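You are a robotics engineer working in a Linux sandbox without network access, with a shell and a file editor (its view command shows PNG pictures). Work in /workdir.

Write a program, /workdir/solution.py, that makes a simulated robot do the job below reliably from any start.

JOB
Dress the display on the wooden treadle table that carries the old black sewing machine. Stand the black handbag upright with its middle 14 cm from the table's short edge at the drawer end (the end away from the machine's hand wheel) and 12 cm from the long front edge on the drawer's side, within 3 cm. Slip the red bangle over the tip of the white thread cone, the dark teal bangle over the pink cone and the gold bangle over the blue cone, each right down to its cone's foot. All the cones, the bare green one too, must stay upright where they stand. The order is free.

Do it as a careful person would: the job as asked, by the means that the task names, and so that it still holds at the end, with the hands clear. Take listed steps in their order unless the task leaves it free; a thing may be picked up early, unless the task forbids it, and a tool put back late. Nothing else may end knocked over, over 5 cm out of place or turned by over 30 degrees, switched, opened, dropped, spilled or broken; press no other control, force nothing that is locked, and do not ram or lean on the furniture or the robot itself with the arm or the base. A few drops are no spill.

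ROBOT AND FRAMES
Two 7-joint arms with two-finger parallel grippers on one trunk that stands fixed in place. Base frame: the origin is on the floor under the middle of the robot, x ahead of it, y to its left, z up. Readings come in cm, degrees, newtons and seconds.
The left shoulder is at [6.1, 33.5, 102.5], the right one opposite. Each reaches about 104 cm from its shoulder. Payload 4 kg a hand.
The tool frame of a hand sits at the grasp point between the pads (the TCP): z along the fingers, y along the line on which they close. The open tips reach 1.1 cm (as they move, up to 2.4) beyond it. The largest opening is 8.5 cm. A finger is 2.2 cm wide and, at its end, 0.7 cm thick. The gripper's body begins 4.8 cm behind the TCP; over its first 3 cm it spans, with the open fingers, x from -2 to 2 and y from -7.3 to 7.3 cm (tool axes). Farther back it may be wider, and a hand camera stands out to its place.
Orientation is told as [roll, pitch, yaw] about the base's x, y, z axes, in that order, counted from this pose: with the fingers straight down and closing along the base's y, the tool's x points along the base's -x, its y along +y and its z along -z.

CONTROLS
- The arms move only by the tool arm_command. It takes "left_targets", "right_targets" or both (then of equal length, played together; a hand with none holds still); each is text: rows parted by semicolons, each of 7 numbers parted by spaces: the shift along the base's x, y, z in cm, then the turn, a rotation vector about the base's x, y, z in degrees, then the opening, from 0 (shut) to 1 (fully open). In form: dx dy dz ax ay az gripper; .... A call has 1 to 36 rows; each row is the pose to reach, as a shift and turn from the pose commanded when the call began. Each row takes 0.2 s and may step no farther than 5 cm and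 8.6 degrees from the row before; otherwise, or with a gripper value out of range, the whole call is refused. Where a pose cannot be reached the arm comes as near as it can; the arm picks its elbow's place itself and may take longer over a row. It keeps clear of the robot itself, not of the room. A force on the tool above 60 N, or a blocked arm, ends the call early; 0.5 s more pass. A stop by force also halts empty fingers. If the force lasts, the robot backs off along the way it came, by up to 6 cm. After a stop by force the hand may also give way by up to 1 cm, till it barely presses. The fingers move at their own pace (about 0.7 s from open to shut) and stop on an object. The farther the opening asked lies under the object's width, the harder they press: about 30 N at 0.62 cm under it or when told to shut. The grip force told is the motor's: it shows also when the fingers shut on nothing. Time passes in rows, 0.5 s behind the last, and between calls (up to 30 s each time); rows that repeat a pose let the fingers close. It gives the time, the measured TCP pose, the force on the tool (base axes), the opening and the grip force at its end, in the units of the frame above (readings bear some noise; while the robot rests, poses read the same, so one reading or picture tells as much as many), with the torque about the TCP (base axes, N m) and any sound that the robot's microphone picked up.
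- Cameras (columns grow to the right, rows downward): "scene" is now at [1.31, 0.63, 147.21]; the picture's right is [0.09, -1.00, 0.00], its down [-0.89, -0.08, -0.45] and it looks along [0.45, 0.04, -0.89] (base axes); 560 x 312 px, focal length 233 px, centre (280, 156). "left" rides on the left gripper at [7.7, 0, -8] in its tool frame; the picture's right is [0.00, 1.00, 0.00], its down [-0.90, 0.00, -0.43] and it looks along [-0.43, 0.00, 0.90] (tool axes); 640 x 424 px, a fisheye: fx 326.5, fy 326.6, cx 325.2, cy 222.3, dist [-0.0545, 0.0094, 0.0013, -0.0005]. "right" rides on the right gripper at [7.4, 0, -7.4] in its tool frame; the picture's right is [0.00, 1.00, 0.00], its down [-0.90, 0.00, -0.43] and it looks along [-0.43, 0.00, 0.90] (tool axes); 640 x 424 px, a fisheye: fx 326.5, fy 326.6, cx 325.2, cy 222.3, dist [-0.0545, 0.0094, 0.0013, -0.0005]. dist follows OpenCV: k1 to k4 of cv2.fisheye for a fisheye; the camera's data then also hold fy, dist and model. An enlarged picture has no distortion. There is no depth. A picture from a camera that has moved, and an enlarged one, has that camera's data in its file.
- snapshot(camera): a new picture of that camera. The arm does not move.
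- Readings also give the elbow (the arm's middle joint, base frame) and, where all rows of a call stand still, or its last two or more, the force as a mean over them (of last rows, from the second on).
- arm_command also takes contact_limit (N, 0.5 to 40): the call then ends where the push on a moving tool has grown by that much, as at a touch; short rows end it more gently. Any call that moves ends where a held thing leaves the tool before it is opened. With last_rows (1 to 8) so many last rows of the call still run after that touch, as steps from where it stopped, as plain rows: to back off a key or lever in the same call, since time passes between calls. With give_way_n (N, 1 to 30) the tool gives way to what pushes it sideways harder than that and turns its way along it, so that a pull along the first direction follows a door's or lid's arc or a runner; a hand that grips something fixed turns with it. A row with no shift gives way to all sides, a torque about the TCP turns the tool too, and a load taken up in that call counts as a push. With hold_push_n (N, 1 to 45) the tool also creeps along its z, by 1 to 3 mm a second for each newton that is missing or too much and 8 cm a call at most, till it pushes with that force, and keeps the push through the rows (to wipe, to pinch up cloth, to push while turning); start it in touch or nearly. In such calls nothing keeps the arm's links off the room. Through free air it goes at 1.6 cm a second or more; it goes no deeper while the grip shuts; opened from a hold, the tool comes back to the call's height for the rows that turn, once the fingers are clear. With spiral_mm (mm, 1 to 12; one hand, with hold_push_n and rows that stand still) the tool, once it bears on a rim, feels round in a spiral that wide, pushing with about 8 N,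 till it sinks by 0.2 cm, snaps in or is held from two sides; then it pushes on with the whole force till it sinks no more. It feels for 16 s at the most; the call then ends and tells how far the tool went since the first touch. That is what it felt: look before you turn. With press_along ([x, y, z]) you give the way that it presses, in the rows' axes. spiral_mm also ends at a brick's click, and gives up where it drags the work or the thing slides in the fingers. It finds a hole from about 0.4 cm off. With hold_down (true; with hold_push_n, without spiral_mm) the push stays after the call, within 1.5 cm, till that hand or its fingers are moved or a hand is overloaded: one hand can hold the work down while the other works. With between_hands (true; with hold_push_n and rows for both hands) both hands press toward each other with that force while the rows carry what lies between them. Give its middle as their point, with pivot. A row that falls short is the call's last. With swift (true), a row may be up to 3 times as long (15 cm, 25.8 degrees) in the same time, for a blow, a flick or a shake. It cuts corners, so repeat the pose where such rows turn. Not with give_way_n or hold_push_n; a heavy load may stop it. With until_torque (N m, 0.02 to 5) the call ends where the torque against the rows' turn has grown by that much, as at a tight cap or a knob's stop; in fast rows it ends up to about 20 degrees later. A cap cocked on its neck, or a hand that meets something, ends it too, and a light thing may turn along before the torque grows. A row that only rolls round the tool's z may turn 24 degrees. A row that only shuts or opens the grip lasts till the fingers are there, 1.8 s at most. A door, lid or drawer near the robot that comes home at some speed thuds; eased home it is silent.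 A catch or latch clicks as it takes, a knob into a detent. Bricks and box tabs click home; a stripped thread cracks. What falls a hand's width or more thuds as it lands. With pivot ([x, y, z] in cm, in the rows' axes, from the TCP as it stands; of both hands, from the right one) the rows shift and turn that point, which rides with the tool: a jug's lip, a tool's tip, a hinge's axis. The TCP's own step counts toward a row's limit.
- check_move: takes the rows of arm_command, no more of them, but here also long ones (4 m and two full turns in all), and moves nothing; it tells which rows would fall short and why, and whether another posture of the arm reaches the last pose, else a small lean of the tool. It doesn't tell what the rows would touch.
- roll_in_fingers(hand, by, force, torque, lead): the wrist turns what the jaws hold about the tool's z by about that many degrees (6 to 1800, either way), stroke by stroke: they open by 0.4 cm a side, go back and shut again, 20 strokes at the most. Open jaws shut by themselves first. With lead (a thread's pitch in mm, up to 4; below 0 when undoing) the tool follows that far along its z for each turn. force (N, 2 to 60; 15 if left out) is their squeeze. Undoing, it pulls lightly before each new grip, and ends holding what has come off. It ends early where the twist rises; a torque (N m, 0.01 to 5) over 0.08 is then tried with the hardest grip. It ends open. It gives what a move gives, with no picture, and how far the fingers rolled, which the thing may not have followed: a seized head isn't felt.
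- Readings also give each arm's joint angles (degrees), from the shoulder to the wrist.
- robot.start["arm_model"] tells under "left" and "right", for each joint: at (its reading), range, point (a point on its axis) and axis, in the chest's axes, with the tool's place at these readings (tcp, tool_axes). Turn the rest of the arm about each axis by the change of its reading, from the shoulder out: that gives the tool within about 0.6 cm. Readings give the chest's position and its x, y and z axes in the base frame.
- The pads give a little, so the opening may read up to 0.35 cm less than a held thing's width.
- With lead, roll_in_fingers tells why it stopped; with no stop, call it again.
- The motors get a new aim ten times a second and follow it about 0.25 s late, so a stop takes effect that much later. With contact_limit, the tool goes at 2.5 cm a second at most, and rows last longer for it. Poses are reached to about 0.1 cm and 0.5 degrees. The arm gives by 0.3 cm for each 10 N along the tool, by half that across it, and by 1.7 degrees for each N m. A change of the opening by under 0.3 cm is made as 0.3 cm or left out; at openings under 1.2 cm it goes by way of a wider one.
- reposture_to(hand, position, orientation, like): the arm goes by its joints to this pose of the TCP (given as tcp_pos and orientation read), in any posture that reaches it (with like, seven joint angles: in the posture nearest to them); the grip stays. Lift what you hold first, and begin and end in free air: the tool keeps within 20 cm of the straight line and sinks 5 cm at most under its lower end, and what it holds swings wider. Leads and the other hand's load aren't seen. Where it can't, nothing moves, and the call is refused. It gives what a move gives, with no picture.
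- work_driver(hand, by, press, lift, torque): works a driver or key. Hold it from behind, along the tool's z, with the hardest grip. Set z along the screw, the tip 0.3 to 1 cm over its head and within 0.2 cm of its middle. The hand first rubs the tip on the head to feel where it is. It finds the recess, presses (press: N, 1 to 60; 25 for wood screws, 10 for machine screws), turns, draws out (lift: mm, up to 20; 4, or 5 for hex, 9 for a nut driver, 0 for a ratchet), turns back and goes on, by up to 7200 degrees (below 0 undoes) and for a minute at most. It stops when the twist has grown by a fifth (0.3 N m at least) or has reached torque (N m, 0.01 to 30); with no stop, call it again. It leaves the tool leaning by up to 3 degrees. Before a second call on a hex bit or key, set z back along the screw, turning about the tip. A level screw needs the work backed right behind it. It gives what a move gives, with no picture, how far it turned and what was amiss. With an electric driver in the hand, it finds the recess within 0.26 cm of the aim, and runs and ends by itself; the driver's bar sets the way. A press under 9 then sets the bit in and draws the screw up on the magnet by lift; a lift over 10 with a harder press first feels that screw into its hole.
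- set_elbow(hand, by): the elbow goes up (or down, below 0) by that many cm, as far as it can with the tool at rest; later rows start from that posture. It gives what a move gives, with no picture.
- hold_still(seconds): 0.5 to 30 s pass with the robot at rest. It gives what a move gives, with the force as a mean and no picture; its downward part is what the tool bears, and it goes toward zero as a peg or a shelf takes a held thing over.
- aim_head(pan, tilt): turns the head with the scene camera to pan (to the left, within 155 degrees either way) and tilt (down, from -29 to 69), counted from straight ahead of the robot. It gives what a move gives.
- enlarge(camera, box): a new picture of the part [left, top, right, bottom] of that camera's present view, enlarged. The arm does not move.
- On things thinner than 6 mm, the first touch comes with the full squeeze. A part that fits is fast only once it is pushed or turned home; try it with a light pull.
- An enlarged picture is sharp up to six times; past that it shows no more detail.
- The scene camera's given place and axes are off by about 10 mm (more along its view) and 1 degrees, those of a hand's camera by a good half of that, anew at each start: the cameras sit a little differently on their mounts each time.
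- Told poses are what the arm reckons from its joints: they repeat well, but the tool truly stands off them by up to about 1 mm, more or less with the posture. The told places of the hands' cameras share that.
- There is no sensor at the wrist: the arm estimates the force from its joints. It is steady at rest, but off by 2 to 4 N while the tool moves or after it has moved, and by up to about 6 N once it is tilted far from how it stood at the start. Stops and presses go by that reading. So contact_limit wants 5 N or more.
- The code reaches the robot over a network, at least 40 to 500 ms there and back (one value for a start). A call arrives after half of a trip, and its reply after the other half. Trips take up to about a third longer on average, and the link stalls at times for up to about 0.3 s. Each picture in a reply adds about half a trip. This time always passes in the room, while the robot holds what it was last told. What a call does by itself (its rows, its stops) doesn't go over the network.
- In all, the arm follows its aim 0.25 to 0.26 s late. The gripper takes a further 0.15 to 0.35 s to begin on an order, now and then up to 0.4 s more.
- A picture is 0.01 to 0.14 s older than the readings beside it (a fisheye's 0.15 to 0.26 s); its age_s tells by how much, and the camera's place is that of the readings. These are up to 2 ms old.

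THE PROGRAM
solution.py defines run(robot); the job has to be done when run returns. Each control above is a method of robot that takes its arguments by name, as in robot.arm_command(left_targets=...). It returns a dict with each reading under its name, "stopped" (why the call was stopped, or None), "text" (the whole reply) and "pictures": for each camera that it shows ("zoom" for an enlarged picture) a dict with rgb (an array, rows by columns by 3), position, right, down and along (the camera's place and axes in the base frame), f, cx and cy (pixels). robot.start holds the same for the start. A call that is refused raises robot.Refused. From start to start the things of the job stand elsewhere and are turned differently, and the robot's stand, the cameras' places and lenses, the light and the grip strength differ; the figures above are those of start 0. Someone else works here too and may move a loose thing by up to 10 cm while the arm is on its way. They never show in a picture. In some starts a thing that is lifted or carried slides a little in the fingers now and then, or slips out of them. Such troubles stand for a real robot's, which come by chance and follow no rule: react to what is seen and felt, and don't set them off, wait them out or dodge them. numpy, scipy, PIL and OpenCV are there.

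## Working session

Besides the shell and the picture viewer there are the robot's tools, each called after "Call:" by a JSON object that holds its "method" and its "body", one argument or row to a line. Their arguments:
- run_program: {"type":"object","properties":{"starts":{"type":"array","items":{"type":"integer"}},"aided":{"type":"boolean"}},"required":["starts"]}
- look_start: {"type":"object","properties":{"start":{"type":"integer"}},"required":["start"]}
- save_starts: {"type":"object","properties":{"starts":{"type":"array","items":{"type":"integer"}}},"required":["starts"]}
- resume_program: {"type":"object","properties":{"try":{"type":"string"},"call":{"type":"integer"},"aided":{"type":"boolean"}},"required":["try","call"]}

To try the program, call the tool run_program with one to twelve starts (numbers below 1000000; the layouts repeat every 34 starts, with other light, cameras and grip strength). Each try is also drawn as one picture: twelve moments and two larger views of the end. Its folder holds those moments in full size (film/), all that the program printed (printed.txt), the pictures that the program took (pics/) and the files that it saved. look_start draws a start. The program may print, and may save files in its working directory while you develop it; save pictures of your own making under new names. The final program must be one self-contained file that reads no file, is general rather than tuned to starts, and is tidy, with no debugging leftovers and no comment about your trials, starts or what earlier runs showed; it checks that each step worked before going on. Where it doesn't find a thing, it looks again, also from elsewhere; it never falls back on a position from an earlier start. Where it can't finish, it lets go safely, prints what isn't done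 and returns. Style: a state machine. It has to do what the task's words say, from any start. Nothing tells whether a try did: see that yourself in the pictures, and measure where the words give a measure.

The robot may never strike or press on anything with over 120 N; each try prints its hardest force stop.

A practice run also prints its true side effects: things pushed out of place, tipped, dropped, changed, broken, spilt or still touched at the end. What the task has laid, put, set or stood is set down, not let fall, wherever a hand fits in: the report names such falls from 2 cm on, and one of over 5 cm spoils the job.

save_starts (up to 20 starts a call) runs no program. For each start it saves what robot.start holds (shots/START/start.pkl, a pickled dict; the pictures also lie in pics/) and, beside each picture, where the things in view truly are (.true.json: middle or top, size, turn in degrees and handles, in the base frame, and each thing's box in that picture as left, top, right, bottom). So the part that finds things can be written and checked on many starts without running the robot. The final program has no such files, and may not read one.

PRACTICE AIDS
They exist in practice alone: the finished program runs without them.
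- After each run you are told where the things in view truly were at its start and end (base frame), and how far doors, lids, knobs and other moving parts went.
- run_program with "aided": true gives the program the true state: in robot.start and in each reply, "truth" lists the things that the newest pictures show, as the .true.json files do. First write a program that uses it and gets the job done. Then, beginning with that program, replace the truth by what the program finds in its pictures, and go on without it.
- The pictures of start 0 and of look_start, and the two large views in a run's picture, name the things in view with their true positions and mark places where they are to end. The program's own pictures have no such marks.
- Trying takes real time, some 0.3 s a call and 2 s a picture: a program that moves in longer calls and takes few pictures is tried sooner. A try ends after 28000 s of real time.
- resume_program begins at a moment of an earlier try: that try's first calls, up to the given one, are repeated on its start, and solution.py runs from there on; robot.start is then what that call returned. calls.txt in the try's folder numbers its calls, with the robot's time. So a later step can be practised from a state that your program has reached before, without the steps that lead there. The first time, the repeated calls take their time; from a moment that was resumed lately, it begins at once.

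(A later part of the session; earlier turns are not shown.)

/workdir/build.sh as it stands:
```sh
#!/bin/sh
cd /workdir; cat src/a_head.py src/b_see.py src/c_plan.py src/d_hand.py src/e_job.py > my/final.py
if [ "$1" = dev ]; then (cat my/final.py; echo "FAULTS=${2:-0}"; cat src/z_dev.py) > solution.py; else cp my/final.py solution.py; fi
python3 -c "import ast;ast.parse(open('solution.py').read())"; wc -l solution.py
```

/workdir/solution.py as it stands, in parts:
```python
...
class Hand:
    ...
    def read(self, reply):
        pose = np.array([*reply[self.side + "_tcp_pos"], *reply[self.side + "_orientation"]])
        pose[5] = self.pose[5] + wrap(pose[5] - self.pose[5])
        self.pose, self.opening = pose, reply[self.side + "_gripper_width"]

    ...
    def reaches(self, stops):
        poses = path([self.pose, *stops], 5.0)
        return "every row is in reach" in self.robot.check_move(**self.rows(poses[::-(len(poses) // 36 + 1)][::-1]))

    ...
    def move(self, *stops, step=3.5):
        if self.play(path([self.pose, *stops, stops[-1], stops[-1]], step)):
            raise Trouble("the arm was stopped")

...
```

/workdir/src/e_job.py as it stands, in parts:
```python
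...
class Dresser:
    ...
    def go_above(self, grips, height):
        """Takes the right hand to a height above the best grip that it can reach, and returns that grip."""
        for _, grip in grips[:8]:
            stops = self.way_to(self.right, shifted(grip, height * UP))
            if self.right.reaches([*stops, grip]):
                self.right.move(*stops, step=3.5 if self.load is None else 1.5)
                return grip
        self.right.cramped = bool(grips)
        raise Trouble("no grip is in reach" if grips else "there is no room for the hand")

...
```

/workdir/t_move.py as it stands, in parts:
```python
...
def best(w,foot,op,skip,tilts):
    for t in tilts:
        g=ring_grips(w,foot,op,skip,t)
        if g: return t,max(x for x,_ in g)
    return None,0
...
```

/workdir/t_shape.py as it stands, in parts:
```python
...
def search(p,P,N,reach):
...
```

Call:
{"method": "run_program", "body": {
  "starts": [1000,1001,1002,1003,1004,1005,1006,1007,1008,1009,1010,1011],
  "aided": false
}}

```text
start 1000: the program ran to its end; ended at 195 s after 113 calls; force stops 0; side effects: none; picture: runs/022_start1000/film.png
truly, at the start (base frame, cm): quilted handbag middle [51.6, 12.4, 83.7], turned -68.0 degrees; treadle table top top [65.5, 13.5, 76.0], turned -70.0 degrees; bangle middle [54.9, -5.7, 76.9], turned -90.0 degrees; thread cone middle [65.5, 0.3, 81.7], turned -90.0 degrees; bangle middle [58.2, -14.6, 76.9], turned -90.0 degrees; thread cone middle [68.7, -8.6, 81.7], turned 63.0 degrees; bangle middle [61.4, -23.6, 76.9], turned -90.0 degrees; thread cone middle [72.6, -17.6, 81.7], turned 176.0 degrees; thread cone middle [40.6, 33.7, 81.7], turned -168.0 degrees
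truly, at the end (base frame, cm): quilted handbag middle [48.9, 32.2, 83.7], turned -103.0 degrees; treadle table top top [65.5, 13.5, 76.0], turned -70.0 degrees; bangle middle [65.5, 0.5, 79.2], turned -130.0 degrees; thread cone middle [65.5, 0.5, 81.7], turned -90.0 degrees; bangle middle [68.7, -8.5, 79.1], turned -30.0 degrees; thread cone middle [68.7, -8.5, 81.7], turned 62.0 degrees; bangle middle [72.7, -17.6, 79.0], turned -48.0 degrees; thread cone middle [72.7, -17.6, 81.7], turned 176.0 degrees; thread cone middle [40.6, 33.7, 81.7], turned -168.0 degrees; old sewing machine hand wheel middle [83.9, -3.4, 89.2], turned to -0.0 degrees (shut 0.0, open 360.0)
truly, parts that move: treadle table drawer slides from 0 (shut) to 225 (open) mm: 0 at the start, 0 to 0 on the way, 0 at the end; old sewing machine hand wheel turns from 0 (shut) to 360 (open) degrees: -0 at the start, -0 to -0 on the way, -0 at the end; treadle table flywheel turns from 0 (shut) to 360 (open) degrees: -0 at the start, -0 to -0 on the way, -0 at the end
The display is dressed.

start 1001: the program ran to its end; ended at 228 s after 118 calls; force stops 0; side effects: none; picture: runs/022_start1001/film.png
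truly, at the start (base frame, cm): quilted handbag middle [41.4, 16.0, 83.7], turned -68.0 degrees; treadle table top top [55.5, 13.5, 76.0], turned -70.0 degrees; bangle middle [42.9, -4.2, 76.9], turned -90.0 degrees; thread cone middle [53.5, 1.8, 81.7], turned -90.0 degrees; bangle middle [46.2, -13.1, 76.9], turned -90.0 degrees; thread cone middle [56.3, -8.9, 81.7], turned -90.0 degrees; bangle middle [51.4, -22.2, 76.9], turned 172.0 degrees; thread cone middle [62.2, -20.0, 81.7], turned -105.0 degrees; thread cone middle [49.8, 37.0, 81.7], turned 127.0 degrees; old sewing machine hand wheel middle [73.9, -3.4, 89.2], turned to -0.0 degrees (shut 0.0, open 360.0)
truly, at the end (base frame, cm): quilted handbag middle [37.8, 32.6, 83.7], turned -68.0 degrees; treadle table top top [55.5, 13.5, 76.0], turned -70.0 degrees; bangle middle [53.5, 1.9, 79.0], turned -90.0 degrees; thread cone middle [53.5, 1.8, 81.7], turned -90.0 degrees; bangle middle [56.2, -8.9, 79.1], turned -149.0 degrees; thread cone middle [56.3, -8.9, 81.7], turned -90.0 degrees; bangle middle [62.2, -20.0, 79.1], turned 147.0 degrees; thread cone middle [62.3, -20.0, 81.7], turned -105.0 degrees; thread cone middle [49.8, 37.0, 81.7], turned 127.0 degrees; old sewing machine hand wheel middle [73.9, -3.4, 89.2], turned to -0.0 degrees (shut 0.0, open 360.0)
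truly, parts that move: old sewing machine hand wheel turns from 0 (shut) to 360 (open) degrees: -0 at the start, -0 to -0 on the way, -0 at the end; treadle table drawer slides from 0 (shut) to 225 (open) mm: 0 at the start, 0 to 0 on the way, 0 at the end; treadle table flywheel turns from 0 (shut) to 360 (open) degrees: -0 at the start, -0 to -0 on the way, -0 at the end
red bangle: no grip is in reach
The display is dressed.

start 1002: the program ran to its end; ended at 212 s after 106 calls; force stops 0; side effects: none; picture: runs/022_start1002/film.png
truly, at the start (base frame, cm): quilted handbag middle [52.0, 6.3, 83.7], turned -68.0 degrees; bangle middle [54.9, -10.8, 76.9], turned -90.0 degrees; thread cone middle [67.3, -2.4, 81.7], turned -162.0 degrees; bangle middle [58.2, -19.7, 76.9], turned -90.0 degrees; thread cone middle [71.4, -14.9, 81.7], turned -107.0 degrees; bangle middle [61.4, -28.6, 76.9], turned -90.0 degrees; thread cone middle [73.0, -25.4, 81.7], turned -90.0 degrees; thread cone middle [62.9, 36.9, 81.7], turned 111.0 degrees
truly, at the end (base frame, cm): quilted handbag middle [47.9, 27.6, 83.7], turned -67.0 degrees; treadle table top top [65.5, 8.5, 76.0], turned -70.0 degrees; bangle middle [67.3, -2.4, 79.1], turned -90.0 degrees; thread cone middle [67.3, -2.4, 81.7], turned -162.0 degrees; bangle middle [71.4, -14.9, 79.2], turned -55.0 degrees; thread cone middle [71.4, -14.9, 81.7], turned -106.0 degrees; bangle middle [73.0, -25.5, 79.1], turned -86.0 degrees; thread cone middle [73.0, -25.5, 81.7], turned -90.0 degrees; thread cone middle [62.9, 36.9, 81.7], turned 111.0 degrees; old sewing machine hand wheel middle [83.9, -8.4, 89.2], turned to -0.0 degrees (shut 0.0, open 360.0)
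truly, parts that move: treadle table drawer slides from 0 (shut) to 225 (open) mm: 0 at the start, 0 to 0 on the way, 0 at the end; old sewing machine hand wheel turns from 0 (shut) to 360 (open) degrees: -0 at the start, -0 to -0 on the way, -0 at the end; treadle table flywheel turns from 0 (shut) to 360 (open) degrees: -0 at the start, -0 to -0 on the way, -0 at the end
The display is dressed.

start 1003: the program ran to its end; ended at 188 s after 107 calls; force stops 0; side effects: none; picture: runs/022_start1003/film.png
truly, at the start (base frame, cm): quilted handbag middle [40.5, 10.2, 83.7], turned -68.0 degrees; treadle table top top [55.5, 8.5, 76.0], turned -70.0 degrees; bangle middle [42.8, -9.2, 76.9], turned -90.0 degrees; thread cone middle [54.2, 0.8, 81.7], turned -122.0 degrees; bangle middle [46.0, -18.1, 76.9], turned -90.0 degrees; thread cone middle [59.2, -15.2, 81.7], turned 17.0 degrees; bangle middle [49.9, -27.2, 76.9], turned 179.0 degrees; thread cone middle [60.9, -23.9, 81.7], turned -90.0 degrees; thread cone middle [49.6, 29.8, 81.7], turned -12.0 degrees
truly, at the end (base frame, cm): quilted handbag middle [38.0, 27.7, 83.7], turned -68.0 degrees; treadle table top top [55.5, 8.5, 76.0], turned -70.0 degrees; bangle middle [54.2, 0.9, 79.1], turned -65.0 degrees; thread cone middle [54.2, 0.9, 81.7], turned -122.0 degrees; bangle middle [59.3, -15.1, 79.1], turned -75.0 degrees; thread cone middle [59.2, -15.1, 81.7], turned 17.0 degrees; bangle middle [60.9, -23.9, 79.0], turned -166.0 degrees; thread cone middle [60.9, -23.9, 81.7], turned -90.0 degrees; thread cone middle [49.6, 29.8, 81.7], turned -12.0 degrees; old sewing machine hand wheel middle [73.9, -8.4, 89.2], turned to -0.0 degrees (shut 0.0, open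 360.0)
truly, parts that move: treadle table drawer slides from 0 (shut) to 225 (open) mm: 0 at the start, 0 to 0 on the way, 0 at the end; old sewing machine hand wheel turns from 0 (shut) to 360 (open) degrees: -0 at the start, -0 to -0 on the way, -0 at the end; treadle table flywheel turns from 0 (shut) to 360 (open) degrees: -0 at the start, -0 to -0 on the way, -0 at the end
The display is dressed.

start 1004: the program ran to its end; ended at 175 s after 105 calls; force stops 0; side effects: none; picture: runs/022_start1004/film.png
truly, at the start (base frame, cm): quilted handbag middle [46.2, 10.7, 83.7], turned -68.0 degrees; treadle table top top [60.5, 8.5, 76.0], turned -70.0 degrees; bangle middle [48.9, -8.9, 76.9], turned -103.0 degrees; thread cone middle [62.5, -3.2, 81.7], turned -90.0 degrees; bangle middle [55.1, -18.1, 76.9], turned -90.0 degrees; thread cone middle [65.3, -13.9, 81.7], turned -90.0 degrees; bangle middle [58.4, -27.0, 76.9], turned -90.0 degrees; thread cone middle [68.5, -24.7, 81.7], turned -179.0 degrees; thread cone middle [59.8, 28.1, 81.7], turned 6.0 degrees
truly, at the end (base frame, cm): quilted handbag middle [42.8, 27.5, 83.7], turned -68.0 degrees; treadle table top top [60.5, 8.5, 76.0], turned -70.0 degrees; bangle middle [62.5, -3.3, 79.1], turned -94.0 degrees; thread cone middle [62.5, -3.3, 81.7], turned -90.0 degrees; bangle middle [65.4, -14.0, 79.1], turned -55.0 degrees; thread cone middle [65.4, -14.0, 81.7], turned -90.0 degrees; bangle middle [68.6, -24.9, 79.0], turned -90.0 degrees; thread cone middle [68.6, -24.9, 81.7], turned -179.0 degrees; thread cone middle [59.8, 28.1, 81.7], turned 6.0 degrees; old sewing machine hand wheel middle [78.9, -8.4, 89.2], turned to -0.0 degrees (shut 0.0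, open 360.0)
truly, parts that move: treadle table drawer slides from 0 (shut) to 225 (open) mm: 0 at the start, 0 to 0 on the way, 0 at the end; old sewing machine hand wheel turns from 0 (shut) to 360 (open) degrees: -0 at the start, -0 to -0 on the way, -0 at the end; treadle table flywheel turns from 0 (shut) to 360 (open) degrees: -0 at the start, -0 to -0 on the way, -0 at the end
The display is dressed.

start 1005: the program ran to its end; ended at 212 s after 106 calls; force stops 0; side effects: none; picture: runs/022_start1005/film.png
truly, at the start (base frame, cm): quilted handbag middle [45.6, 15.2, 83.7], turned -68.0 degrees; treadle table top top [60.5, 13.5, 76.0], turned -70.0 degrees; bangle middle [47.9, -4.2, 76.9], turned -90.0 degrees; thread cone middle [58.5, 1.8, 81.7], turned -90.0 degrees; bangle middle [51.1, -13.1, 76.9], turned -90.0 degrees; thread cone middle [60.6, -9.9, 81.7], turned -7.0 degrees; bangle middle [54.4, -22.0, 76.9], turned -90.0 degrees; thread cone middle [65.9, -20.0, 81.7], turned 162.0 degrees; thread cone middle [52.0, 44.1, 81.7], turned -124.0 degrees; old sewing machine hand wheel middle [78.9, -3.4, 89.2], turned to -0.0 degrees (shut 0.0, open 360.0)
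truly, at the end (base frame, cm): quilted handbag middle [42.7, 32.5, 83.7], turned -68.0 degrees; treadle table top top [60.5, 13.5, 76.0], turned -70.0 degrees; bangle middle [58.5, 1.8, 79.2], turned -100.0 degrees; thread cone middle [58.5, 1.8, 81.7], turned -90.0 degrees; bangle middle [60.6, -9.9, 79.2], turned -150.0 degrees; thread cone middle [60.6, -9.9, 81.7], turned -7.0 degrees; bangle middle [66.0, -20.1, 79.1], turned -95.0 degrees; thread cone middle [66.0, -20.1, 81.7], turned 162.0 degrees; thread cone middle [52.0, 44.1, 81.7], turned -124.0 degrees; old sewing machine hand wheel middle [78.9, -3.4, 89.2], turned to -0.0 degrees (shut 0.0, open 360.0)
truly, parts that move: old sewing machine hand wheel turns from 0 (shut) to 360 (open) degrees: -0 at the start, -0 to -0 on the way, -0 at the end; treadle table drawer slides from 0 (shut) to 225 (open) mm: 0 at the start, 0 to 0 on the way, 0 at the end; treadle table flywheel turns from 0 (shut) to 360 (open) degrees: -0 at the start, -0 to -0 on the way, -0 at the end
The display is dressed.

start 1006: the program ran to its end; ended at 206 s after 114 calls; force stops 0; side effects: none; picture: runs/022_start1006/film.png
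truly, at the start (base frame, cm): quilted handbag middle [46.3, 5.2, 83.7], turned -68.0 degrees; treadle table top top [60.5, 3.5, 76.0], turned -70.0 degrees; bangle middle [49.7, -13.6, 76.9], turned -117.0 degrees; thread cone middle [63.2, -9.4, 81.7], turned 28.0 degrees; bangle middle [54.2, -23.1, 76.9], turned -90.0 degrees; thread cone middle [65.2, -20.3, 81.7], turned -102.0 degrees; bangle middle [57.4, -32.0, 76.9], turned -90.0 degrees; thread cone middle [69.1, -28.9, 81.7], turned -90.0 degrees; thread cone middle [59.3, 29.5, 81.7], turned 153.0 degrees
truly, at the end (base frame, cm): quilted handbag middle [43.1, 21.4, 83.7], turned -67.0 degrees; treadle table top top [60.5, 3.5, 76.0], turned -70.0 degrees; bangle middle [63.2, -9.5, 79.2], turned -102.0 degrees; thread cone middle [63.2, -9.5, 81.7], turned 28.0 degrees; bangle middle [65.4, -20.5, 79.1], turned -55.0 degrees; thread cone middle [65.4, -20.5, 81.7], turned -102.0 degrees; bangle middle [69.5, -29.0, 79.2], turned -40.0 degrees; thread cone middle [69.5, -29.0, 81.7], turned -90.0 degrees; thread cone middle [59.3, 29.5, 81.7], turned 153.0 degrees; old sewing machine hand wheel middle [78.9, -13.4, 89.2], turned to -0.0 degrees (shut 0.0, open 360.0)
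truly, parts that move: treadle table drawer slides from 0 (shut) to 225 (open) mm: 0 at the start, 0 to 0 on the way, 0 at the end; old sewing machine hand wheel turns from 0 (shut) to 360 (open) degrees: -0 at the start, -0 to -0 on the way, -0 at the end; treadle table flywheel turns from 0 (shut) to 360 (open) degrees: -0 at the start, -0 to -0 on the way, -0 at the end
red bangle: the arm fell short
The display is dressed.

start 1007: the program ran to its end; ended at 235 s after 107 calls; force stops 0; side effects: none; picture: runs/022_start1007/film.png
truly, at the start (base frame, cm): quilted handbag middle [47.6, 8.5, 83.7], turned -68.0 degrees; treadle table top top [60.5, 8.5, 76.0], turned -70.0 degrees; bangle middle [49.9, -10.9, 76.9], turned -90.0 degrees; thread cone middle [60.5, -4.9, 81.7], turned -90.0 degrees; bangle middle [53.2, -19.8, 76.9], turned -90.0 degrees; thread cone middle [64.2, -14.4, 81.7], turned -68.0 degrees; bangle middle [56.4, -28.7, 76.9], turned -90.0 degrees; thread cone middle [66.6, -24.0, 81.7], turned -86.0 degrees; thread cone middle [48.1, 33.7, 81.7], turned -174.0 degrees; treadle table drawer middle [44.1, 30.8, 68.4], slid to 0.0 (shut 0.0, open 22.5)
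truly, at the end (base frame, cm): quilted handbag middle [42.0, 27.3, 83.7], turned -53.0 degrees; treadle table top top [60.5, 8.5, 76.0], turned -70.0 degrees; bangle middle [60.5, -4.9, 79.1], turned -107.0 degrees; thread cone middle [60.4, -4.9, 81.7], turned -90.0 degrees; bangle middle [64.2, -14.4, 79.1], turned -40.0 degrees; thread cone middle [64.2, -14.4, 81.7], turned -68.0 degrees; bangle middle [66.8, -24.1, 79.1], turned -60.0 degrees; thread cone middle [66.8, -24.1, 81.7], turned -87.0 degrees; thread cone middle [48.1, 33.7, 81.7], turned -174.0 degrees; old sewing machine hand wheel middle [78.9, -8.4, 89.2], turned to -0.0 degrees (shut 0.0, open 360.0)
truly, parts that move: treadle table drawer slides from 0 (shut) to 225 (open) mm: 0 at the start, 0 to 0 on the way, 0 at the end; old sewing machine hand wheel turns from 0 (shut) to 360 (open) degrees: -0 at the start, -0 to -0 on the way, -0 at the end; treadle table flywheel turns from 0 (shut) to 360 (open) degrees: -0 at the start, -0 to -0 on the way, -0 at the end
The display is dressed.

start 1008: the program ran to its end; ended at 193 s after 106 calls; force stops 0; side effects: none; picture: runs/022_start1008/film.png
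truly, at the start (base frame, cm): quilted handbag middle [52.6, 15.2, 83.7], turned -68.0 degrees; bangle middle [54.9, -4.2, 76.9], turned -90.0 degrees; thread cone middle [65.5, 1.8, 81.7], turned -90.0 degrees; bangle middle [58.2, -13.1, 76.9], turned -90.0 degrees; thread cone middle [69.4, -9.2, 81.7], turned 14.0 degrees; bangle middle [61.4, -22.1, 76.9], turned -90.0 degrees; thread cone middle [71.5, -19.4, 81.7], turned -50.0 degrees; thread cone middle [42.8, 37.3, 81.7], turned -28.0 degrees
truly, at the end (base frame, cm): quilted handbag middle [48.3, 31.0, 83.7], turned -133.0 degrees; treadle table top top [65.5, 13.5, 76.0], turned -70.0 degrees; bangle middle [65.5, 1.8, 79.0], turned -90.0 degrees; thread cone middle [65.5, 1.7, 81.7], turned -90.0 degrees; bangle middle [69.4, -9.2, 79.2], turned -52.0 degrees; thread cone middle [69.5, -9.2, 81.7], turned 14.0 degrees; bangle middle [71.6, -19.5, 79.2], turned -90.0 degrees; thread cone middle [71.6, -19.5, 81.7], turned -50.0 degrees; thread cone middle [42.8, 37.3, 81.7], turned -28.0 degrees; old sewing machine hand wheel middle [83.9, -3.4, 89.2], turned to -0.0 degrees (shut 0.0, open 360.0)
truly, parts that move: treadle table drawer slides from 0 (shut) to 225 (open) mm: 0 at the start, 0 to 0 on the way, 0 at the end; old sewing machine hand wheel turns from 0 (shut) to 360 (open) degrees: -0 at the start, -0 to -0 on the way, -0 at the end; treadle table flywheel turns from 0 (shut) to 360 (open) degrees: -0 at the start, -0 to -0 on the way, -0 at the end
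The display is dressed.

start 1009: the program ran to its end; ended at 182 s after 109 calls; force stops 0; side effects: none; picture: runs/022_start1009/film.png
truly, at the start (base frame, cm): quilted handbag middle [40.7, 5.2, 83.7], turned -68.0 degrees; treadle table top top [55.5, 3.5, 76.0], turned -70.0 degrees; bangle middle [42.9, -14.2, 76.9], turned -90.0 degrees; thread cone middle [54.5, -9.9, 81.7], turned 171.0 degrees; bangle middle [46.2, -23.1, 76.9], turned -90.0 degrees; thread cone middle [56.3, -18.9, 81.7], turned -90.0 degrees; bangle middle [49.4, -32.0, 76.9], turned -90.0 degrees; thread cone middle [58.7, -30.7, 81.7], turned 166.0 degrees; thread cone middle [33.9, 29.4, 81.7], turned 101.0 degrees; old sewing machine hand wheel middle [73.9, -13.4, 89.2], turned to -0.0 degrees (shut 0.0, open 360.0)
truly, at the end (base frame, cm): quilted handbag middle [38.0, 21.7, 83.7], turned -159.0 degrees; treadle table top top [55.5, 3.5, 76.0], turned -70.0 degrees; bangle middle [54.4, -9.9, 79.2], turned 162.0 degrees; thread cone middle [54.5, -9.9, 81.7], turned 171.0 degrees; bangle middle [56.4, -19.0, 79.1], turned -27.0 degrees; thread cone middle [56.5, -18.9, 81.7], turned -90.0 degrees; bangle middle [58.8, -30.7, 79.2], turned -110.0 degrees; thread cone middle [58.8, -30.8, 81.7], turned 165.0 degrees; thread cone middle [33.9, 29.4, 81.7], turned 101.0 degrees; old sewing machine hand wheel middle [73.9, -13.4, 89.2], turned to -0.0 degrees (shut 0.0, open 360.0)
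truly, parts that move: old sewing machine hand wheel turns from 0 (shut) to 360 (open) degrees: -0 at the start, -0 to -0 on the way, -0 at the end; treadle table drawer slides from 0 (shut) to 225 (open) mm: 0 at the start, 0 to 0 on the way, 0 at the end; treadle table flywheel turns from 0 (shut) to 360 (open) degrees: -0 at the start, -0 to -0 on the way, -0 at the end
The display is dressed.

start 1010: the program ran to its end; ended at 232 s after 113 calls; force stops 0; side effects: none; picture: runs/022_start1010/film.png
truly, at the start (base frame, cm): quilted handbag middle [47.6, 5.2, 83.7], turned -68.0 degrees; treadle table top top [60.5, 3.5, 76.0], turned -70.0 degrees; bangle middle [52.0, -14.5, 76.9], turned 1.0 degrees; thread cone middle [60.5, -8.2, 81.7], turned -90.0 degrees; bangle middle [53.2, -23.1, 76.9], turned -90.0 degrees; thread cone middle [63.3, -18.9, 81.7], turned -90.0 degrees; bangle middle [56.4, -32.1, 76.9], turned -90.0 degrees; thread cone middle [66.4, -30.2, 81.7], turned -156.0 degrees; thread cone middle [51.5, 27.9, 81.7], turned -3.0 degrees
truly, at the end (base frame, cm): quilted handbag middle [42.6, 22.5, 83.7], turned -68.0 degrees; treadle table top top [60.5, 3.5, 76.0], turned -70.0 degrees; bangle middle [60.4, -8.3, 79.1], turned -18.0 degrees; thread cone middle [60.4, -8.3, 81.7], turned -90.0 degrees; bangle middle [63.4, -18.9, 79.0], turned -45.0 degrees; thread cone middle [63.4, -18.9, 81.7], turned -90.0 degrees; bangle middle [66.5, -30.3, 79.2], turned -90.0 degrees; thread cone middle [66.5, -30.3, 81.7], turned -156.0 degrees; thread cone middle [51.5, 27.9, 81.7], turned -3.0 degrees; old sewing machine hand wheel middle [78.9, -13.4, 89.2], turned to -0.0 degrees (shut 0.0, open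 360.0)
truly, parts that move: treadle table drawer slides from 0 (shut) to 225 (open) mm: 0 at the start, 0 to 0 on the way, 0 at the end; old sewing machine hand wheel turns from 0 (shut) to 360 (open) degrees: -0 at the start, -0 to -0 on the way, -0 at the end; treadle table flywheel turns from 0 (shut) to 360 (open) degrees: -0 at the start, -0 to -0 on the way, -0 at the end
The display is dressed.

start 1011: the program ran to its end; ended at 180 s after 109 calls; force stops 0; side effects: none; picture: runs/022_start1011/film.png
truly, at the start (base frame, cm): quilted handbag middle [41.5, 5.2, 83.7], turned -68.0 degrees; treadle table top top [55.5, 3.5, 76.0], turned -70.0 degrees; bangle middle [44.3, -12.6, 76.9], turned -89.0 degrees; thread cone middle [55.1, -5.8, 81.7], turned 37.0 degrees; bangle middle [47.0, -23.1, 76.9], turned -90.0 degrees; thread cone middle [59.4, -17.7, 81.7], turned 124.0 degrees; bangle middle [50.3, -32.0, 76.9], turned -90.0 degrees; thread cone middle [63.1, -28.7, 81.7], turned -104.0 degrees; thread cone middle [41.6, 29.7, 81.7], turned 37.0 degrees; old sewing machine hand wheel middle [73.9, -13.4, 89.2], turned to -0.0 degrees (shut 0.0, open 360.0); treadle table drawer middle [39.1, 25.9, 68.4], slid to 0.0 (shut 0.0, open 22.5)
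truly, at the end (base frame, cm): quilted handbag middle [37.1, 22.0, 83.7], turned -38.0 degrees; treadle table top top [55.5, 3.5, 76.0], turned -70.0 degrees; bangle middle [55.1, -5.8, 79.1], turned -48.0 degrees; thread cone middle [55.1, -5.8, 81.7], turned 37.0 degrees; bangle middle [59.5, -17.8, 79.2], turned -35.0 degrees; thread cone middle [59.5, -17.8, 81.7], turned 124.0 degrees; bangle middle [63.2, -28.7, 79.2], turned -110.0 degrees; thread cone middle [63.3, -28.7, 81.7], turned -104.0 degrees; thread cone middle [41.6, 29.7, 81.7], turned 37.0 degrees; old sewing machine hand wheel middle [73.9, -13.4, 89.2], turned to -0.0 degrees (shut 0.0, open 360.0)
truly, parts that move: old sewing machine hand wheel turns from 0 (shut) to 360 (open) degrees: -0 at the start, -0 to -0 on the way, -0 at the end; treadle table drawer slides from 0 (shut) to 225 (open) mm: 0 at the start, 0 to 0 on the way, 0 at the end; treadle table flywheel turns from 0 (shut) to 360 (open) degrees: -0 at the start, -0 to -0 on the way, -0 at the end
The display is dressed.
```

```bash
cd /workdir && md5sum solution.py && cp solution.py my/final_v1.py && cat > t_bag.py <<'E'
import numpy as np,sys
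c,s=np.cos(np.radians(-70)),np.sin(np.radians(-70))
for item in sys.argv[1:]:
    n,tx,ty,bx,by=item.split(','); d=np.array([float(bx)-float(tx),float(by)-float(ty)])
    u,v=c*d[0]+s*d[1]+38,-s*d[0]+c*d[1]+22
    print(n,f'from short edge {u:.1f}, from front edge {v:.1f}, off by {np.hypot(u-14,v-12):.1f}')
E
python3 t_bag.py 1000,65.5,13.5,48.9,32.2 1001,55.5,13.5,37.8,32.6 1002,65.5,8.5,47.9,27.6 1003,55.5,8.5,38.0,27.7 1004,60.5,8.5,42.8,27.5 1005,60.5,13.5,42.7,32.5 1006,60.5,3.5,43.1,21.4 1007,60.5,8.5,42.0,27.3 1008,65.5,13.5,48.3,31.0 1009,55.5,3.5,38.0,21.7 1010,60.5,3.5,42.6,22.5 1011,55.5,3.5,37.1,22.0; ls runs/022_start1006/film; python3 -c "
from PIL import Image; import glob
for f in sorted(glob.glob('runs/022_start1006/film/*'))[-3:]: print(f,Image.open(f).size)"; cat sheet.py
```

```text
ce3b91a183df1d0ece154f4d34e95a6d  solution.py
1000 from short edge 14.8, from front edge 12.8, off by 1.1
1001 from short edge 14.0, from front edge 11.9, off by 0.1
1002 from short edge 14.0, from front edge 12.0, off by 0.0
1003 from short edge 14.0, from front edge 12.1, off by 0.1
1004 from short edge 14.1, from front edge 11.9, off by 0.2
1005 from short edge 14.1, from front edge 11.8, off by 0.2
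1006 from short edge 15.2, from front edge 11.8, off by 1.2
1007 from short edge 14.0, from front edge 11.0, off by 1.0
1008 from short edge 15.7, from front edge 11.8, off by 1.7
1009 from short edge 14.9, from front edge 11.8, off by 0.9
1010 from short edge 14.0, from front edge 11.7, off by 0.3
1011 from short edge 14.3, from front edge 11.0, off by 1.0
00_0s.png
01_14s.png
02_44s.png
03_65s.png
04_75s.png
05_88s.png
06_103s.png
07_117s.png
08_137s.png
09_166s.png
10_187s.png
11_206s.png
runs/022_start1006/film/09_166s.png (640, 400)
runs/022_start1006/film/10_187s.png (640, 400)
runs/022_start1006/film/11_206s.png (640, 400)
import sys,glob
from PIL import Image, ImageDraw
def sheet(files,out,cols=3,w=520):
    ims=[Image.open(f).convert('RGB') for f in files]
    h=max(int(i.height*w/i.width) for i in ims)
    S=Image.new('RGB',(cols*w,h*((len(ims)+cols-1)//cols)))
    for k,(f,i) in enumerate(zip(files,ims)):
        i=i.resize((w,int(i.height*w/i.width)),Image.LANCZOS); ImageDraw.Draw(i).text((4,4),'/'.join(f.split('/')[-3::2]),fill=(255,255,0))
        S.paste(i,((k%cols)*w,(k//cols)*h))
    S.save(out)
if __name__=='__main__':
    sheet(sys.argv[3:],'/workdir/my/a.png',int(sys.argv[1]),int(sys.argv[2]))
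```

View /workdir/runs/022_start1006/film.png

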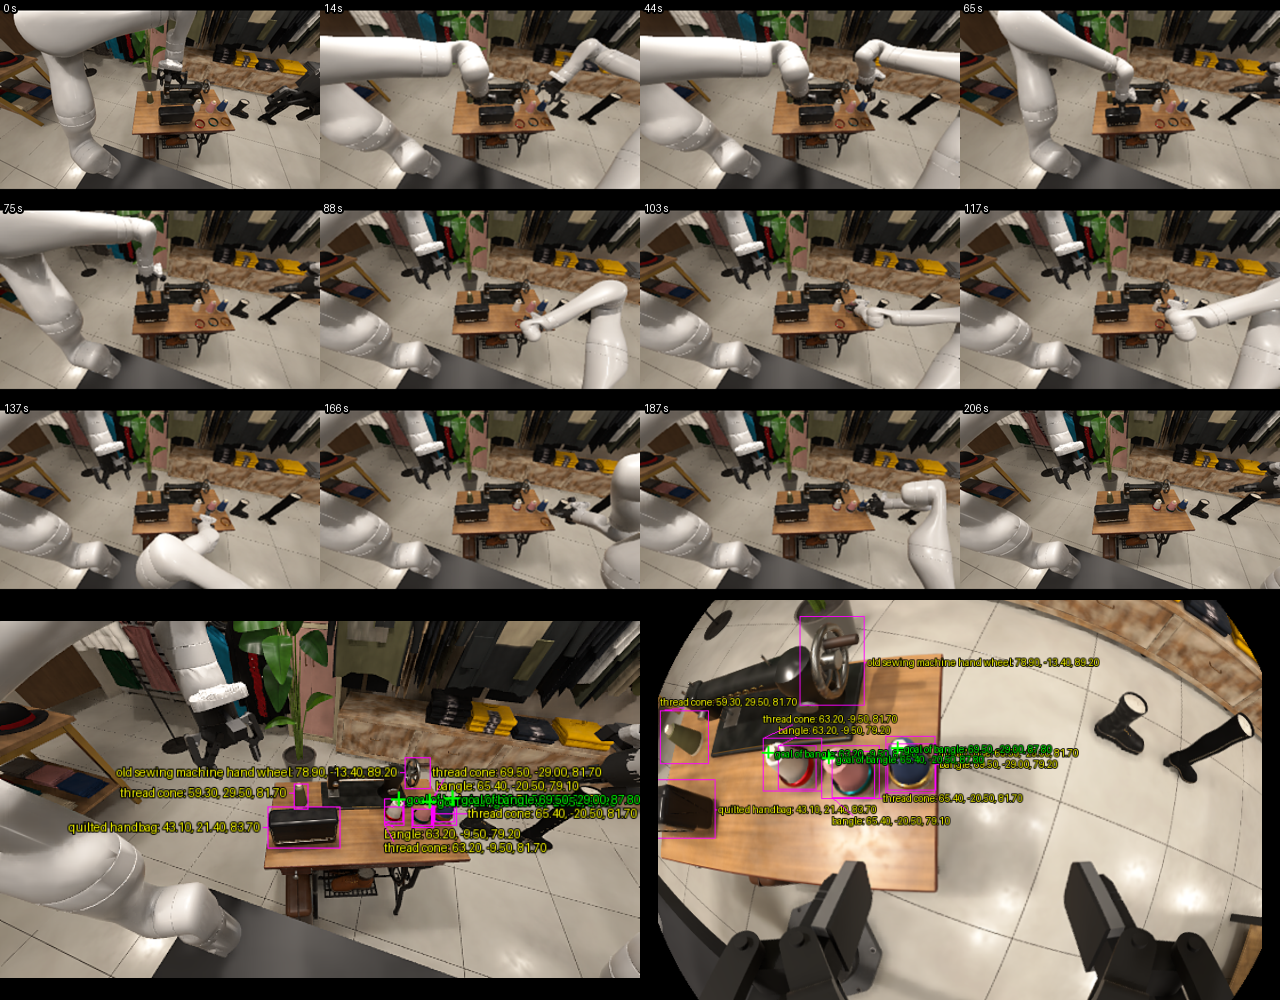

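```bash
cd /workdir && cat > ends.py <<'E'
import sys,glob
from PIL import Image,ImageDraw
runs=sorted(glob.glob('runs/'+sys.argv[1]+'_*')); S=Image.new('RGB',(4*390,250*((len(runs)+3)//4)))
for k,r in enumerate(runs):
    i=Image.open(sorted(glob.glob(r+'/pics/*_right.png'))[-1]).convert('RGB').crop((125,20,515,270))
    ImageDraw.Draw(i).text((4,4),r[5:],fill=(255,255,0)); S.paste(i,(k%4*390,k//4*250))
S.save('my/a.png')
E
python3 ends.py 022; sed -n 60,100p runs/022_start1006/calls.txt | tr '\n' ';'
```

```text
60 115.0 s arm_command;61 117.2 s arm_command;62 117.3 s snapshot;63 117.8 s check_move;64 120.0 s arm_command;65 129.4 s reposture_to;66 129.6 s check_move;67 134.7 s arm_command;68 134.8 s snapshot;69 137.4 s arm_command;70 137.6 s snapshot;71 139.7 s arm_command;72 141.9 s arm_command;73 145.0 s arm_command;74 145.1 s snapshot;75 145.5 s check_move;76 148.5 s arm_command;77 148.6 s snapshot;78 150.9 s arm_command;79 155.9 s arm_command;80 158.0 s arm_command;81 158.2 s snapshot;82 160.9 s arm_command;83 163.3 s arm_command;84 163.4 s snapshot;85 163.8 s check_move;86 163.9 s check_move;87 166.3 s arm_command;88 166.5 s snapshot;89 168.9 s arm_command;90 169.1 s snapshot;91 171.6 s arm_command;92 173.8 s arm_command;93 176.9 s arm_command;94 177.0 s snapshot;95 177.4 s check_move;96 180.2 s arm_command;97 180.3 s snapshot;98 182.1 s arm_command;99 187.1 s arm_command;100 189.5 s arm_command;
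```

View /workdir/my/a.png

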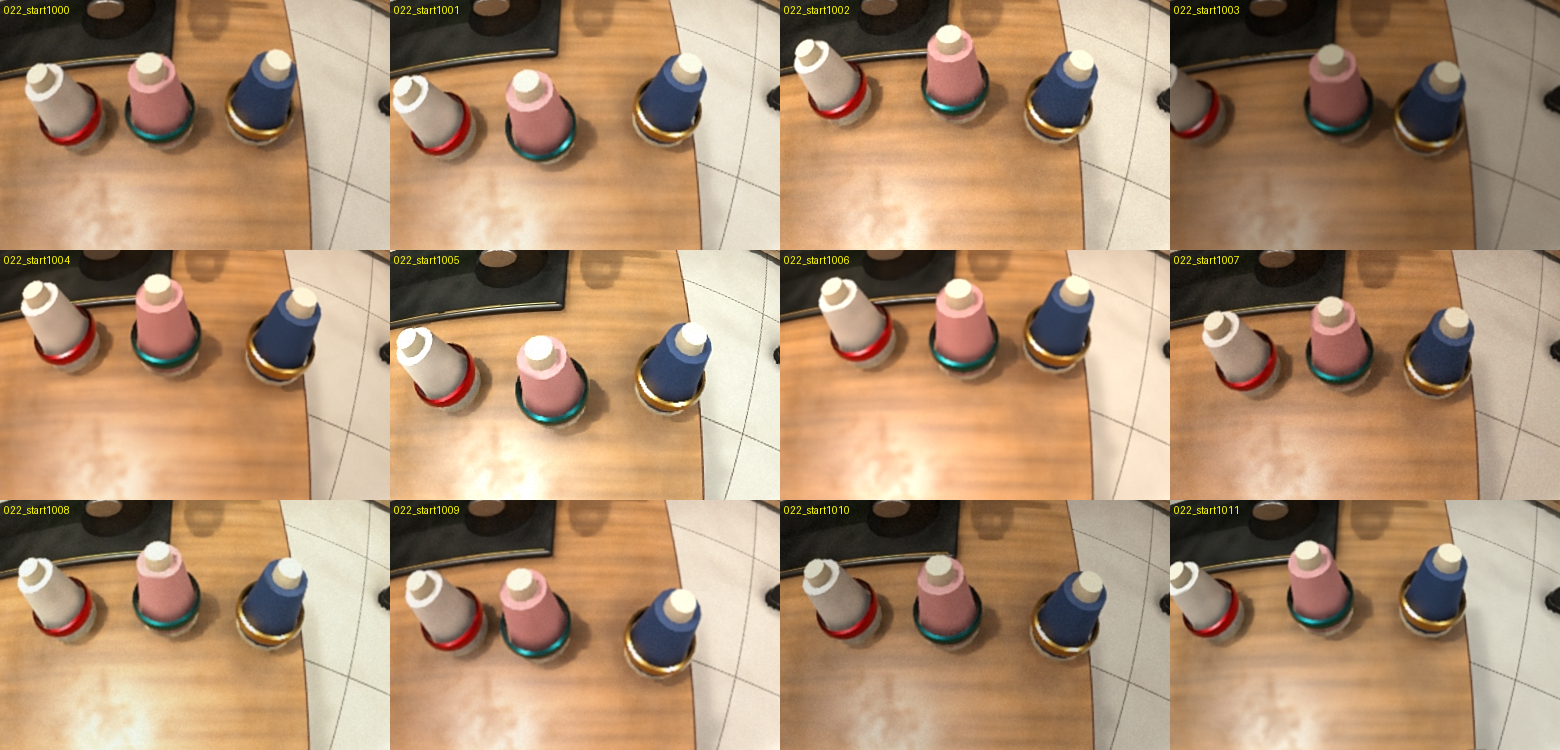

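```bash
cd /workdir && ./build.sh dev 0
```

```text
1199 solution.py
```

Call:
{"method": "run_program", "body": {
  "starts": [1001,1006],
  "aided": true
}}

```text
start 1001: the program ran to its end; ended at 228 s after 118 calls; force stops 0; side effects: none; picture: runs/023_start1001/film.png
truly, at the start (base frame, cm): quilted handbag middle [41.4, 16.0, 83.7], turned -68.0 degrees; treadle table top top [55.5, 13.5, 76.0], turned -70.0 degrees; bangle middle [42.9, -4.2, 76.9], turned -90.0 degrees; thread cone middle [53.5, 1.8, 81.7], turned -90.0 degrees; bangle middle [46.2, -13.1, 76.9], turned -90.0 degrees; thread cone middle [56.3, -8.9, 81.7], turned -90.0 degrees; bangle middle [51.4, -22.2, 76.9], turned 172.0 degrees; thread cone middle [62.2, -20.0, 81.7], turned -105.0 degrees; thread cone middle [49.8, 37.0, 81.7], turned 127.0 degrees; old sewing machine hand wheel middle [73.9, -3.4, 89.2], turned to -0.0 degrees (shut 0.0, open 360.0)
truly, at the end (base frame, cm): quilted handbag middle [37.9, 32.6, 83.7], turned -68.0 degrees; treadle table top top [55.5, 13.5, 76.0], turned -70.0 degrees; bangle middle [53.5, 1.8, 79.0], turned -90.0 degrees; thread cone middle [53.5, 1.8, 81.7], turned -90.0 degrees; bangle middle [56.2, -8.8, 79.1], turned -148.0 degrees; thread cone middle [56.4, -8.8, 81.7], turned -90.0 degrees; bangle middle [62.2, -20.0, 79.2], turned 144.0 degrees; thread cone middle [62.2, -20.0, 81.7], turned -105.0 degrees; thread cone middle [49.8, 37.0, 81.7], turned 127.0 degrees; old sewing machine hand wheel middle [73.9, -3.4, 89.2], turned to -0.0 degrees (shut 0.0, open 360.0)
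truly, parts that move: old sewing machine hand wheel turns from 0 (shut) to 360 (open) degrees: -0 at the start, -0 to -0 on the way, -0 at the end; treadle table drawer slides from 0 (shut) to 225 (open) mm: 0 at the start, 0 to 0 on the way, 0 at the end; treadle table flywheel turns from 0 (shut) to 360 (open) degrees: -0 at the start, -0 to -0 on the way, -0 at the end
red bangle: no grip is in reach
The display is dressed.
time 227.5 attempts [1, 2, 1, 1] cpu 27 forearm 22.3

start 1006: the program ran to its end; ended at 183 s after 107 calls; force stops 0; side effects: none; picture: runs/023_start1006/film.png
truly, at the start (base frame, cm): quilted handbag middle [46.3, 5.2, 83.7], turned -68.0 degrees; treadle table top top [60.5, 3.5, 76.0], turned -70.0 degrees; bangle middle [49.7, -13.6, 76.9], turned -117.0 degrees; thread cone middle [63.2, -9.4, 81.7], turned 28.0 degrees; bangle middle [54.2, -23.1, 76.9], turned -90.0 degrees; thread cone middle [65.2, -20.3, 81.7], turned -102.0 degrees; bangle middle [57.4, -32.0, 76.9], turned -90.0 degrees; thread cone middle [69.1, -28.9, 81.7], turned -90.0 degrees; thread cone middle [59.3, 29.5, 81.7], turned 153.0 degrees
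truly, at the end (base frame, cm): quilted handbag middle [42.6, 22.5, 83.7], turned -68.0 degrees; treadle table top top [60.5, 3.5, 76.0], turned -70.0 degrees; bangle middle [63.2, -9.6, 79.2], turned -116.0 degrees; thread cone middle [63.2, -9.5, 81.7], turned 28.0 degrees; bangle middle [65.4, -20.5, 79.2], turned -52.0 degrees; thread cone middle [65.4, -20.5, 81.7], turned -102.0 degrees; bangle middle [69.4, -29.1, 79.1], turned -40.0 degrees; thread cone middle [69.4, -29.1, 81.7], turned -90.0 degrees; thread cone middle [59.3, 29.5, 81.7], turned 153.0 degrees; old sewing machine hand wheel middle [78.9, -13.4, 89.2], turned to -0.0 degrees (shut 0.0, open 360.0)
truly, parts that move: treadle table drawer slides from 0 (shut) to 225 (open) mm: 0 at the start, 0 to 0 on the way, 0 at the end; old sewing machine hand wheel turns from 0 (shut) to 360 (open) degrees: -0 at the start, -0 to -0 on the way, -0 at the end; treadle table flywheel turns from 0 (shut) to 360 (open) degrees: -0 at the start, -0 to -0 on the way, -0 at the end
The display is dressed.
time 182.9 attempts [1, 1, 1, 1] cpu 29 forearm 22.1
```

```bash
cd /workdir && ./build.sh && md5sum solution.py; for s in 1001 1006; do echo $s; grep -E ' r \[|==|!!' $(ls -d runs/*_start$s | tail -1)/trace.txt | tr -s ' ' | cut -c1-200 | grep -B14 -A10 '!!'; done
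```

```text
1122 solution.py
ce3b91a183df1d0ece154f4d34e95a6d  solution.py
1001
 99.3 r [ 22.2 -17.85 2.17] [ 0. 48. -30.] 6.89 [ -4 49 2 123 -89 50 170] [1.0, 0.2, 0.9] 
 102.5 r [ 22.21 -17.93 15.78] [ 0. 48. -30.] 6.89 [ -1 28 5 121 -71 55 142] [1.2, 1.1, -0.5] 
 102.5 == carry_ring teal
 107.0 r [21.23 -7.19 15.82] [ 0. 48. -90.] 6.89 [ 54 28 32 128 -163 21 150] [0.2, -0.9, -0.2] 
 107.0 == thread_ring teal
 109.5 r [21.32 -6.93 15.86] [ 0. 48. -90.] 6.89 [ 54 28 33 128 -161 21 148] [0.7, -0.8, 0.0] 
 114.7 r [21.23 -6.94 5.82] [ 0. 48. -90.] 6.89 [ 58 48 40 131 -160 42 137] [0.7, 0.0, 0.5] 
 117.0 r [21.22 -7. 4.88] [ 0. 48. -90.] 6.89 [ 58 50 40 131 -161 43 137] [-0.6, -0.3, 1.2] stopped in row 7 (right hand): the force on the tool changed by as much as was asked; the commanded pose now
 117.0 == let_go teal
 120.1 r [21.22 -7. 4.88] [ 0. 48. -90.] 7.75 [ 58 50 40 131 -161 43 137] [-0.7, -0.3, 0.8] 
 120.1 == withdraw teal
 122.7 r [21.27 -7.01 18.01] [ 0. 48. -90.] 7.75 [ 61 26 42 127 -147 18 134] [1.0, 0.3, -0.5] 
 122.7 == choose teal
 122.7 == reach_ring red
 122.7 !! Trouble('no grip is in reach')
 122.7 == let_go red
 122.7 == withdraw red
 128.4 r [21.27 -7. 18.02] [ 0. 48. -90.] 8.16 [ 61 26 42 127 -147 18 134] [1.0, 0.3, -0.5] 
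 128.4 == choose red
 132.3 r [21.25 -7.02 36.02] [ 0. 48. -90.] 8.16 [ 29 5 0 107 -160 -22 155] [0.4, -0.5, 0.0] 
 140.3 r [ 42.02 -18.01 36.04] [ 0. 35. -90.] 8.16 [ -1 0 9 104 -23 48 41] [1.4, 0.5, 0.2] 
 140.3 == reach_ring red
 146.1 r [ 12.15 -18.22 16.15] [ -0. 48. -100.] 8.16 [ 32 27 -37 133 103 52 -142] [0.5, 0.3, 0.8] 
 149.5 r [ 12.23 -18.22 5.11] [ 0. 48. -100.] 8.16 [ 37 49 -32 137 122 68 -165] [-0.4, -0.2, 0.1] 
 152.4 r [ 12.15 -18.26 2.11] [ 0. 48. -100.] 8.16 [ 39 55 -30 136 125 71 -168] [0.2, -0.1, 1.4] 
1006
```

```bash
cd /workdir && cat > t_lim.py <<'E'
import glob,re,numpy as np
R=np.array([[-175,175],[-126,126],[-175,175],[2,145],[-175,175],[-117,117],[-175,175]])
out=[];n=0
for f in sorted(glob.glob('runs/*/trace.txt')):
    if int(f[5:8])<12: continue
    n+=1; st=None; best={}
    for l in open(f):
        m=re.search(r'== (\w+)',l)
        if m: st=m.group(1)
        m=re.match(r'\s*[\d.]+\s+r \[[^\]]*\] \[[^\]]*\] [\d.]+ \[([^\]]*)\]',l)
        if m and st in('thread_ring','lift_ring','carry_ring','reach_ring'):
            j=np.array(m.group(1).split(),float); mg=np.minimum(j-R[:,0],R[:,1]-j); mg[3]+=6
            if mg.min()<best.get(st,(99,))[0]: best[st]=(mg.min(),j)
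    for st,(m,j) in best.items():
        if m<12: out.append((m,f[5:-10],st,j.astype(int)))
print(n,'runs')
for o in sorted(out,key=lambda o:o[0])[:30]: print(*o)
E
python3 t_lim.py; grep -lE "no grip is in reach|fell short" runs/0{1[2-9],2}*/printed.txt
```

```text
48 runs
-1.0 015_start32 reach_ring [ -69   44  -70  132  176   -2 -115]
-1.0 016_start4 reach_ring [ -25   32  -49  130  176   17 -145]
-1.0 018_start145 reach_ring [  35   54   91   70  -56  117 -176]
-1.0 021_start202 reach_ring [ -69   44  -70  132  176   -2 -115]
-1.0 021_start204 reach_ring [  16   56  -32  138  115   75 -176]
-1.0 021_start204 lift_ring [  16   56  -32  138  115   75 -176]
-1.0 021_start210 thread_ring [176 -71 113 127 -43 -76  62]
0.0 015_start43 reach_ring [ 175  -84  101  139  129  111 -131]
0.0 015_start43 lift_ring [ 175  -88  104  138  134  112 -130]
0.0 015_start93 reach_ring [  29   52  -24  130   98   67 -175]
0.0 015_start93 lift_ring [  29   52  -24  130   98   67 -175]
0.0 016_start2 reach_ring [ 175  -76  117  138  140   92 -132]
0.0 016_start2 lift_ring [ 175  -76  117  138  140   92 -132]
0.0 017_start118 reach_ring [ 175  -56  109  110   98   96 -134]
0.0 017_start118 lift_ring [ 175  -82  108  112  119  108 -141]
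0.0 018_start145 carry_ring [ -55   98 -119  109  -87  -72  175]
0.0 020_start170 reach_ring [  15   57  -35  138  114   78 -175]
0.0 020_start170 lift_ring [  15   57  -35  138  114   78 -175]
0.0 023_start1006 reach_ring [ 175  -36  128  127   98   67 -139]
0.0 023_start1006 lift_ring [ 175  -68  125  129  119   92 -153]
1.0 015_start32 lift_ring [  39   55  -32  135  112   73 -174]
1.0 015_start85 reach_ring [  36   54  -26  123   86   70 -174]
1.0 015_start85 lift_ring [  35   53  -27  123   86   69 -174]
1.0 017_start108 carry_ring [  77   40   58  121 -174    2  127]
1.0 017_start108 thread_ring [  77   40   58  121 -174    2  127]
1.0 017_start113 reach_ring [174 -91  94 129 141  86 -90]
1.0 017_start113 lift_ring [174 -94  97 128 145  86 -90]
1.0 021_start200 lift_ring [  32   54  -28  136  116   71 -174]
1.0 021_start210 carry_ring [174 -43 122 120 -74 -66  53]
2.0 021_start200 reach_ring [  32   54  -28  136  116   70 -173]
runs/016_start3/printed.txt
runs/017_start117/printed.txt
runs/018_start145/printed.txt
runs/018_start157/printed.txt
runs/022_start1001/printed.txt
runs/022_start1006/printed.txt
runs/023_start1001/printed.txt
```

```bash
cd /workdir && python3 - <<'E'
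def sub(f,a,b):
    s=open(f).read(); assert s.count(a)==1,(f,a,s.count(a)); open(f,'w').write(s.replace(a,b))
sub('src/e_job.py','''                self.right.move(*stops, step=3.5 if self.load is None else 1.5)
                return grip
''','''                self.right.move(*stops, step=3.5 if self.load is None else 1.5)
                if self.right.reaches([grip]):  # the arm may have come in another posture than foreseen
                    return grip
''')
E
./build.sh; awk 'length>120' solution.py | wc -l; diff my/final_v1.py solution.py; md5sum solution.py; cp solution.py my/final_v2.py
```

```text
1123 solution.py
0
918c918,919
<                 return grip
---
>                 if self.right.reaches([grip]):  # the arm may have come in another posture than foreseen
>                     return grip
2d7a1f48c3cf3c113a999b5c31b687bf  solution.py
```

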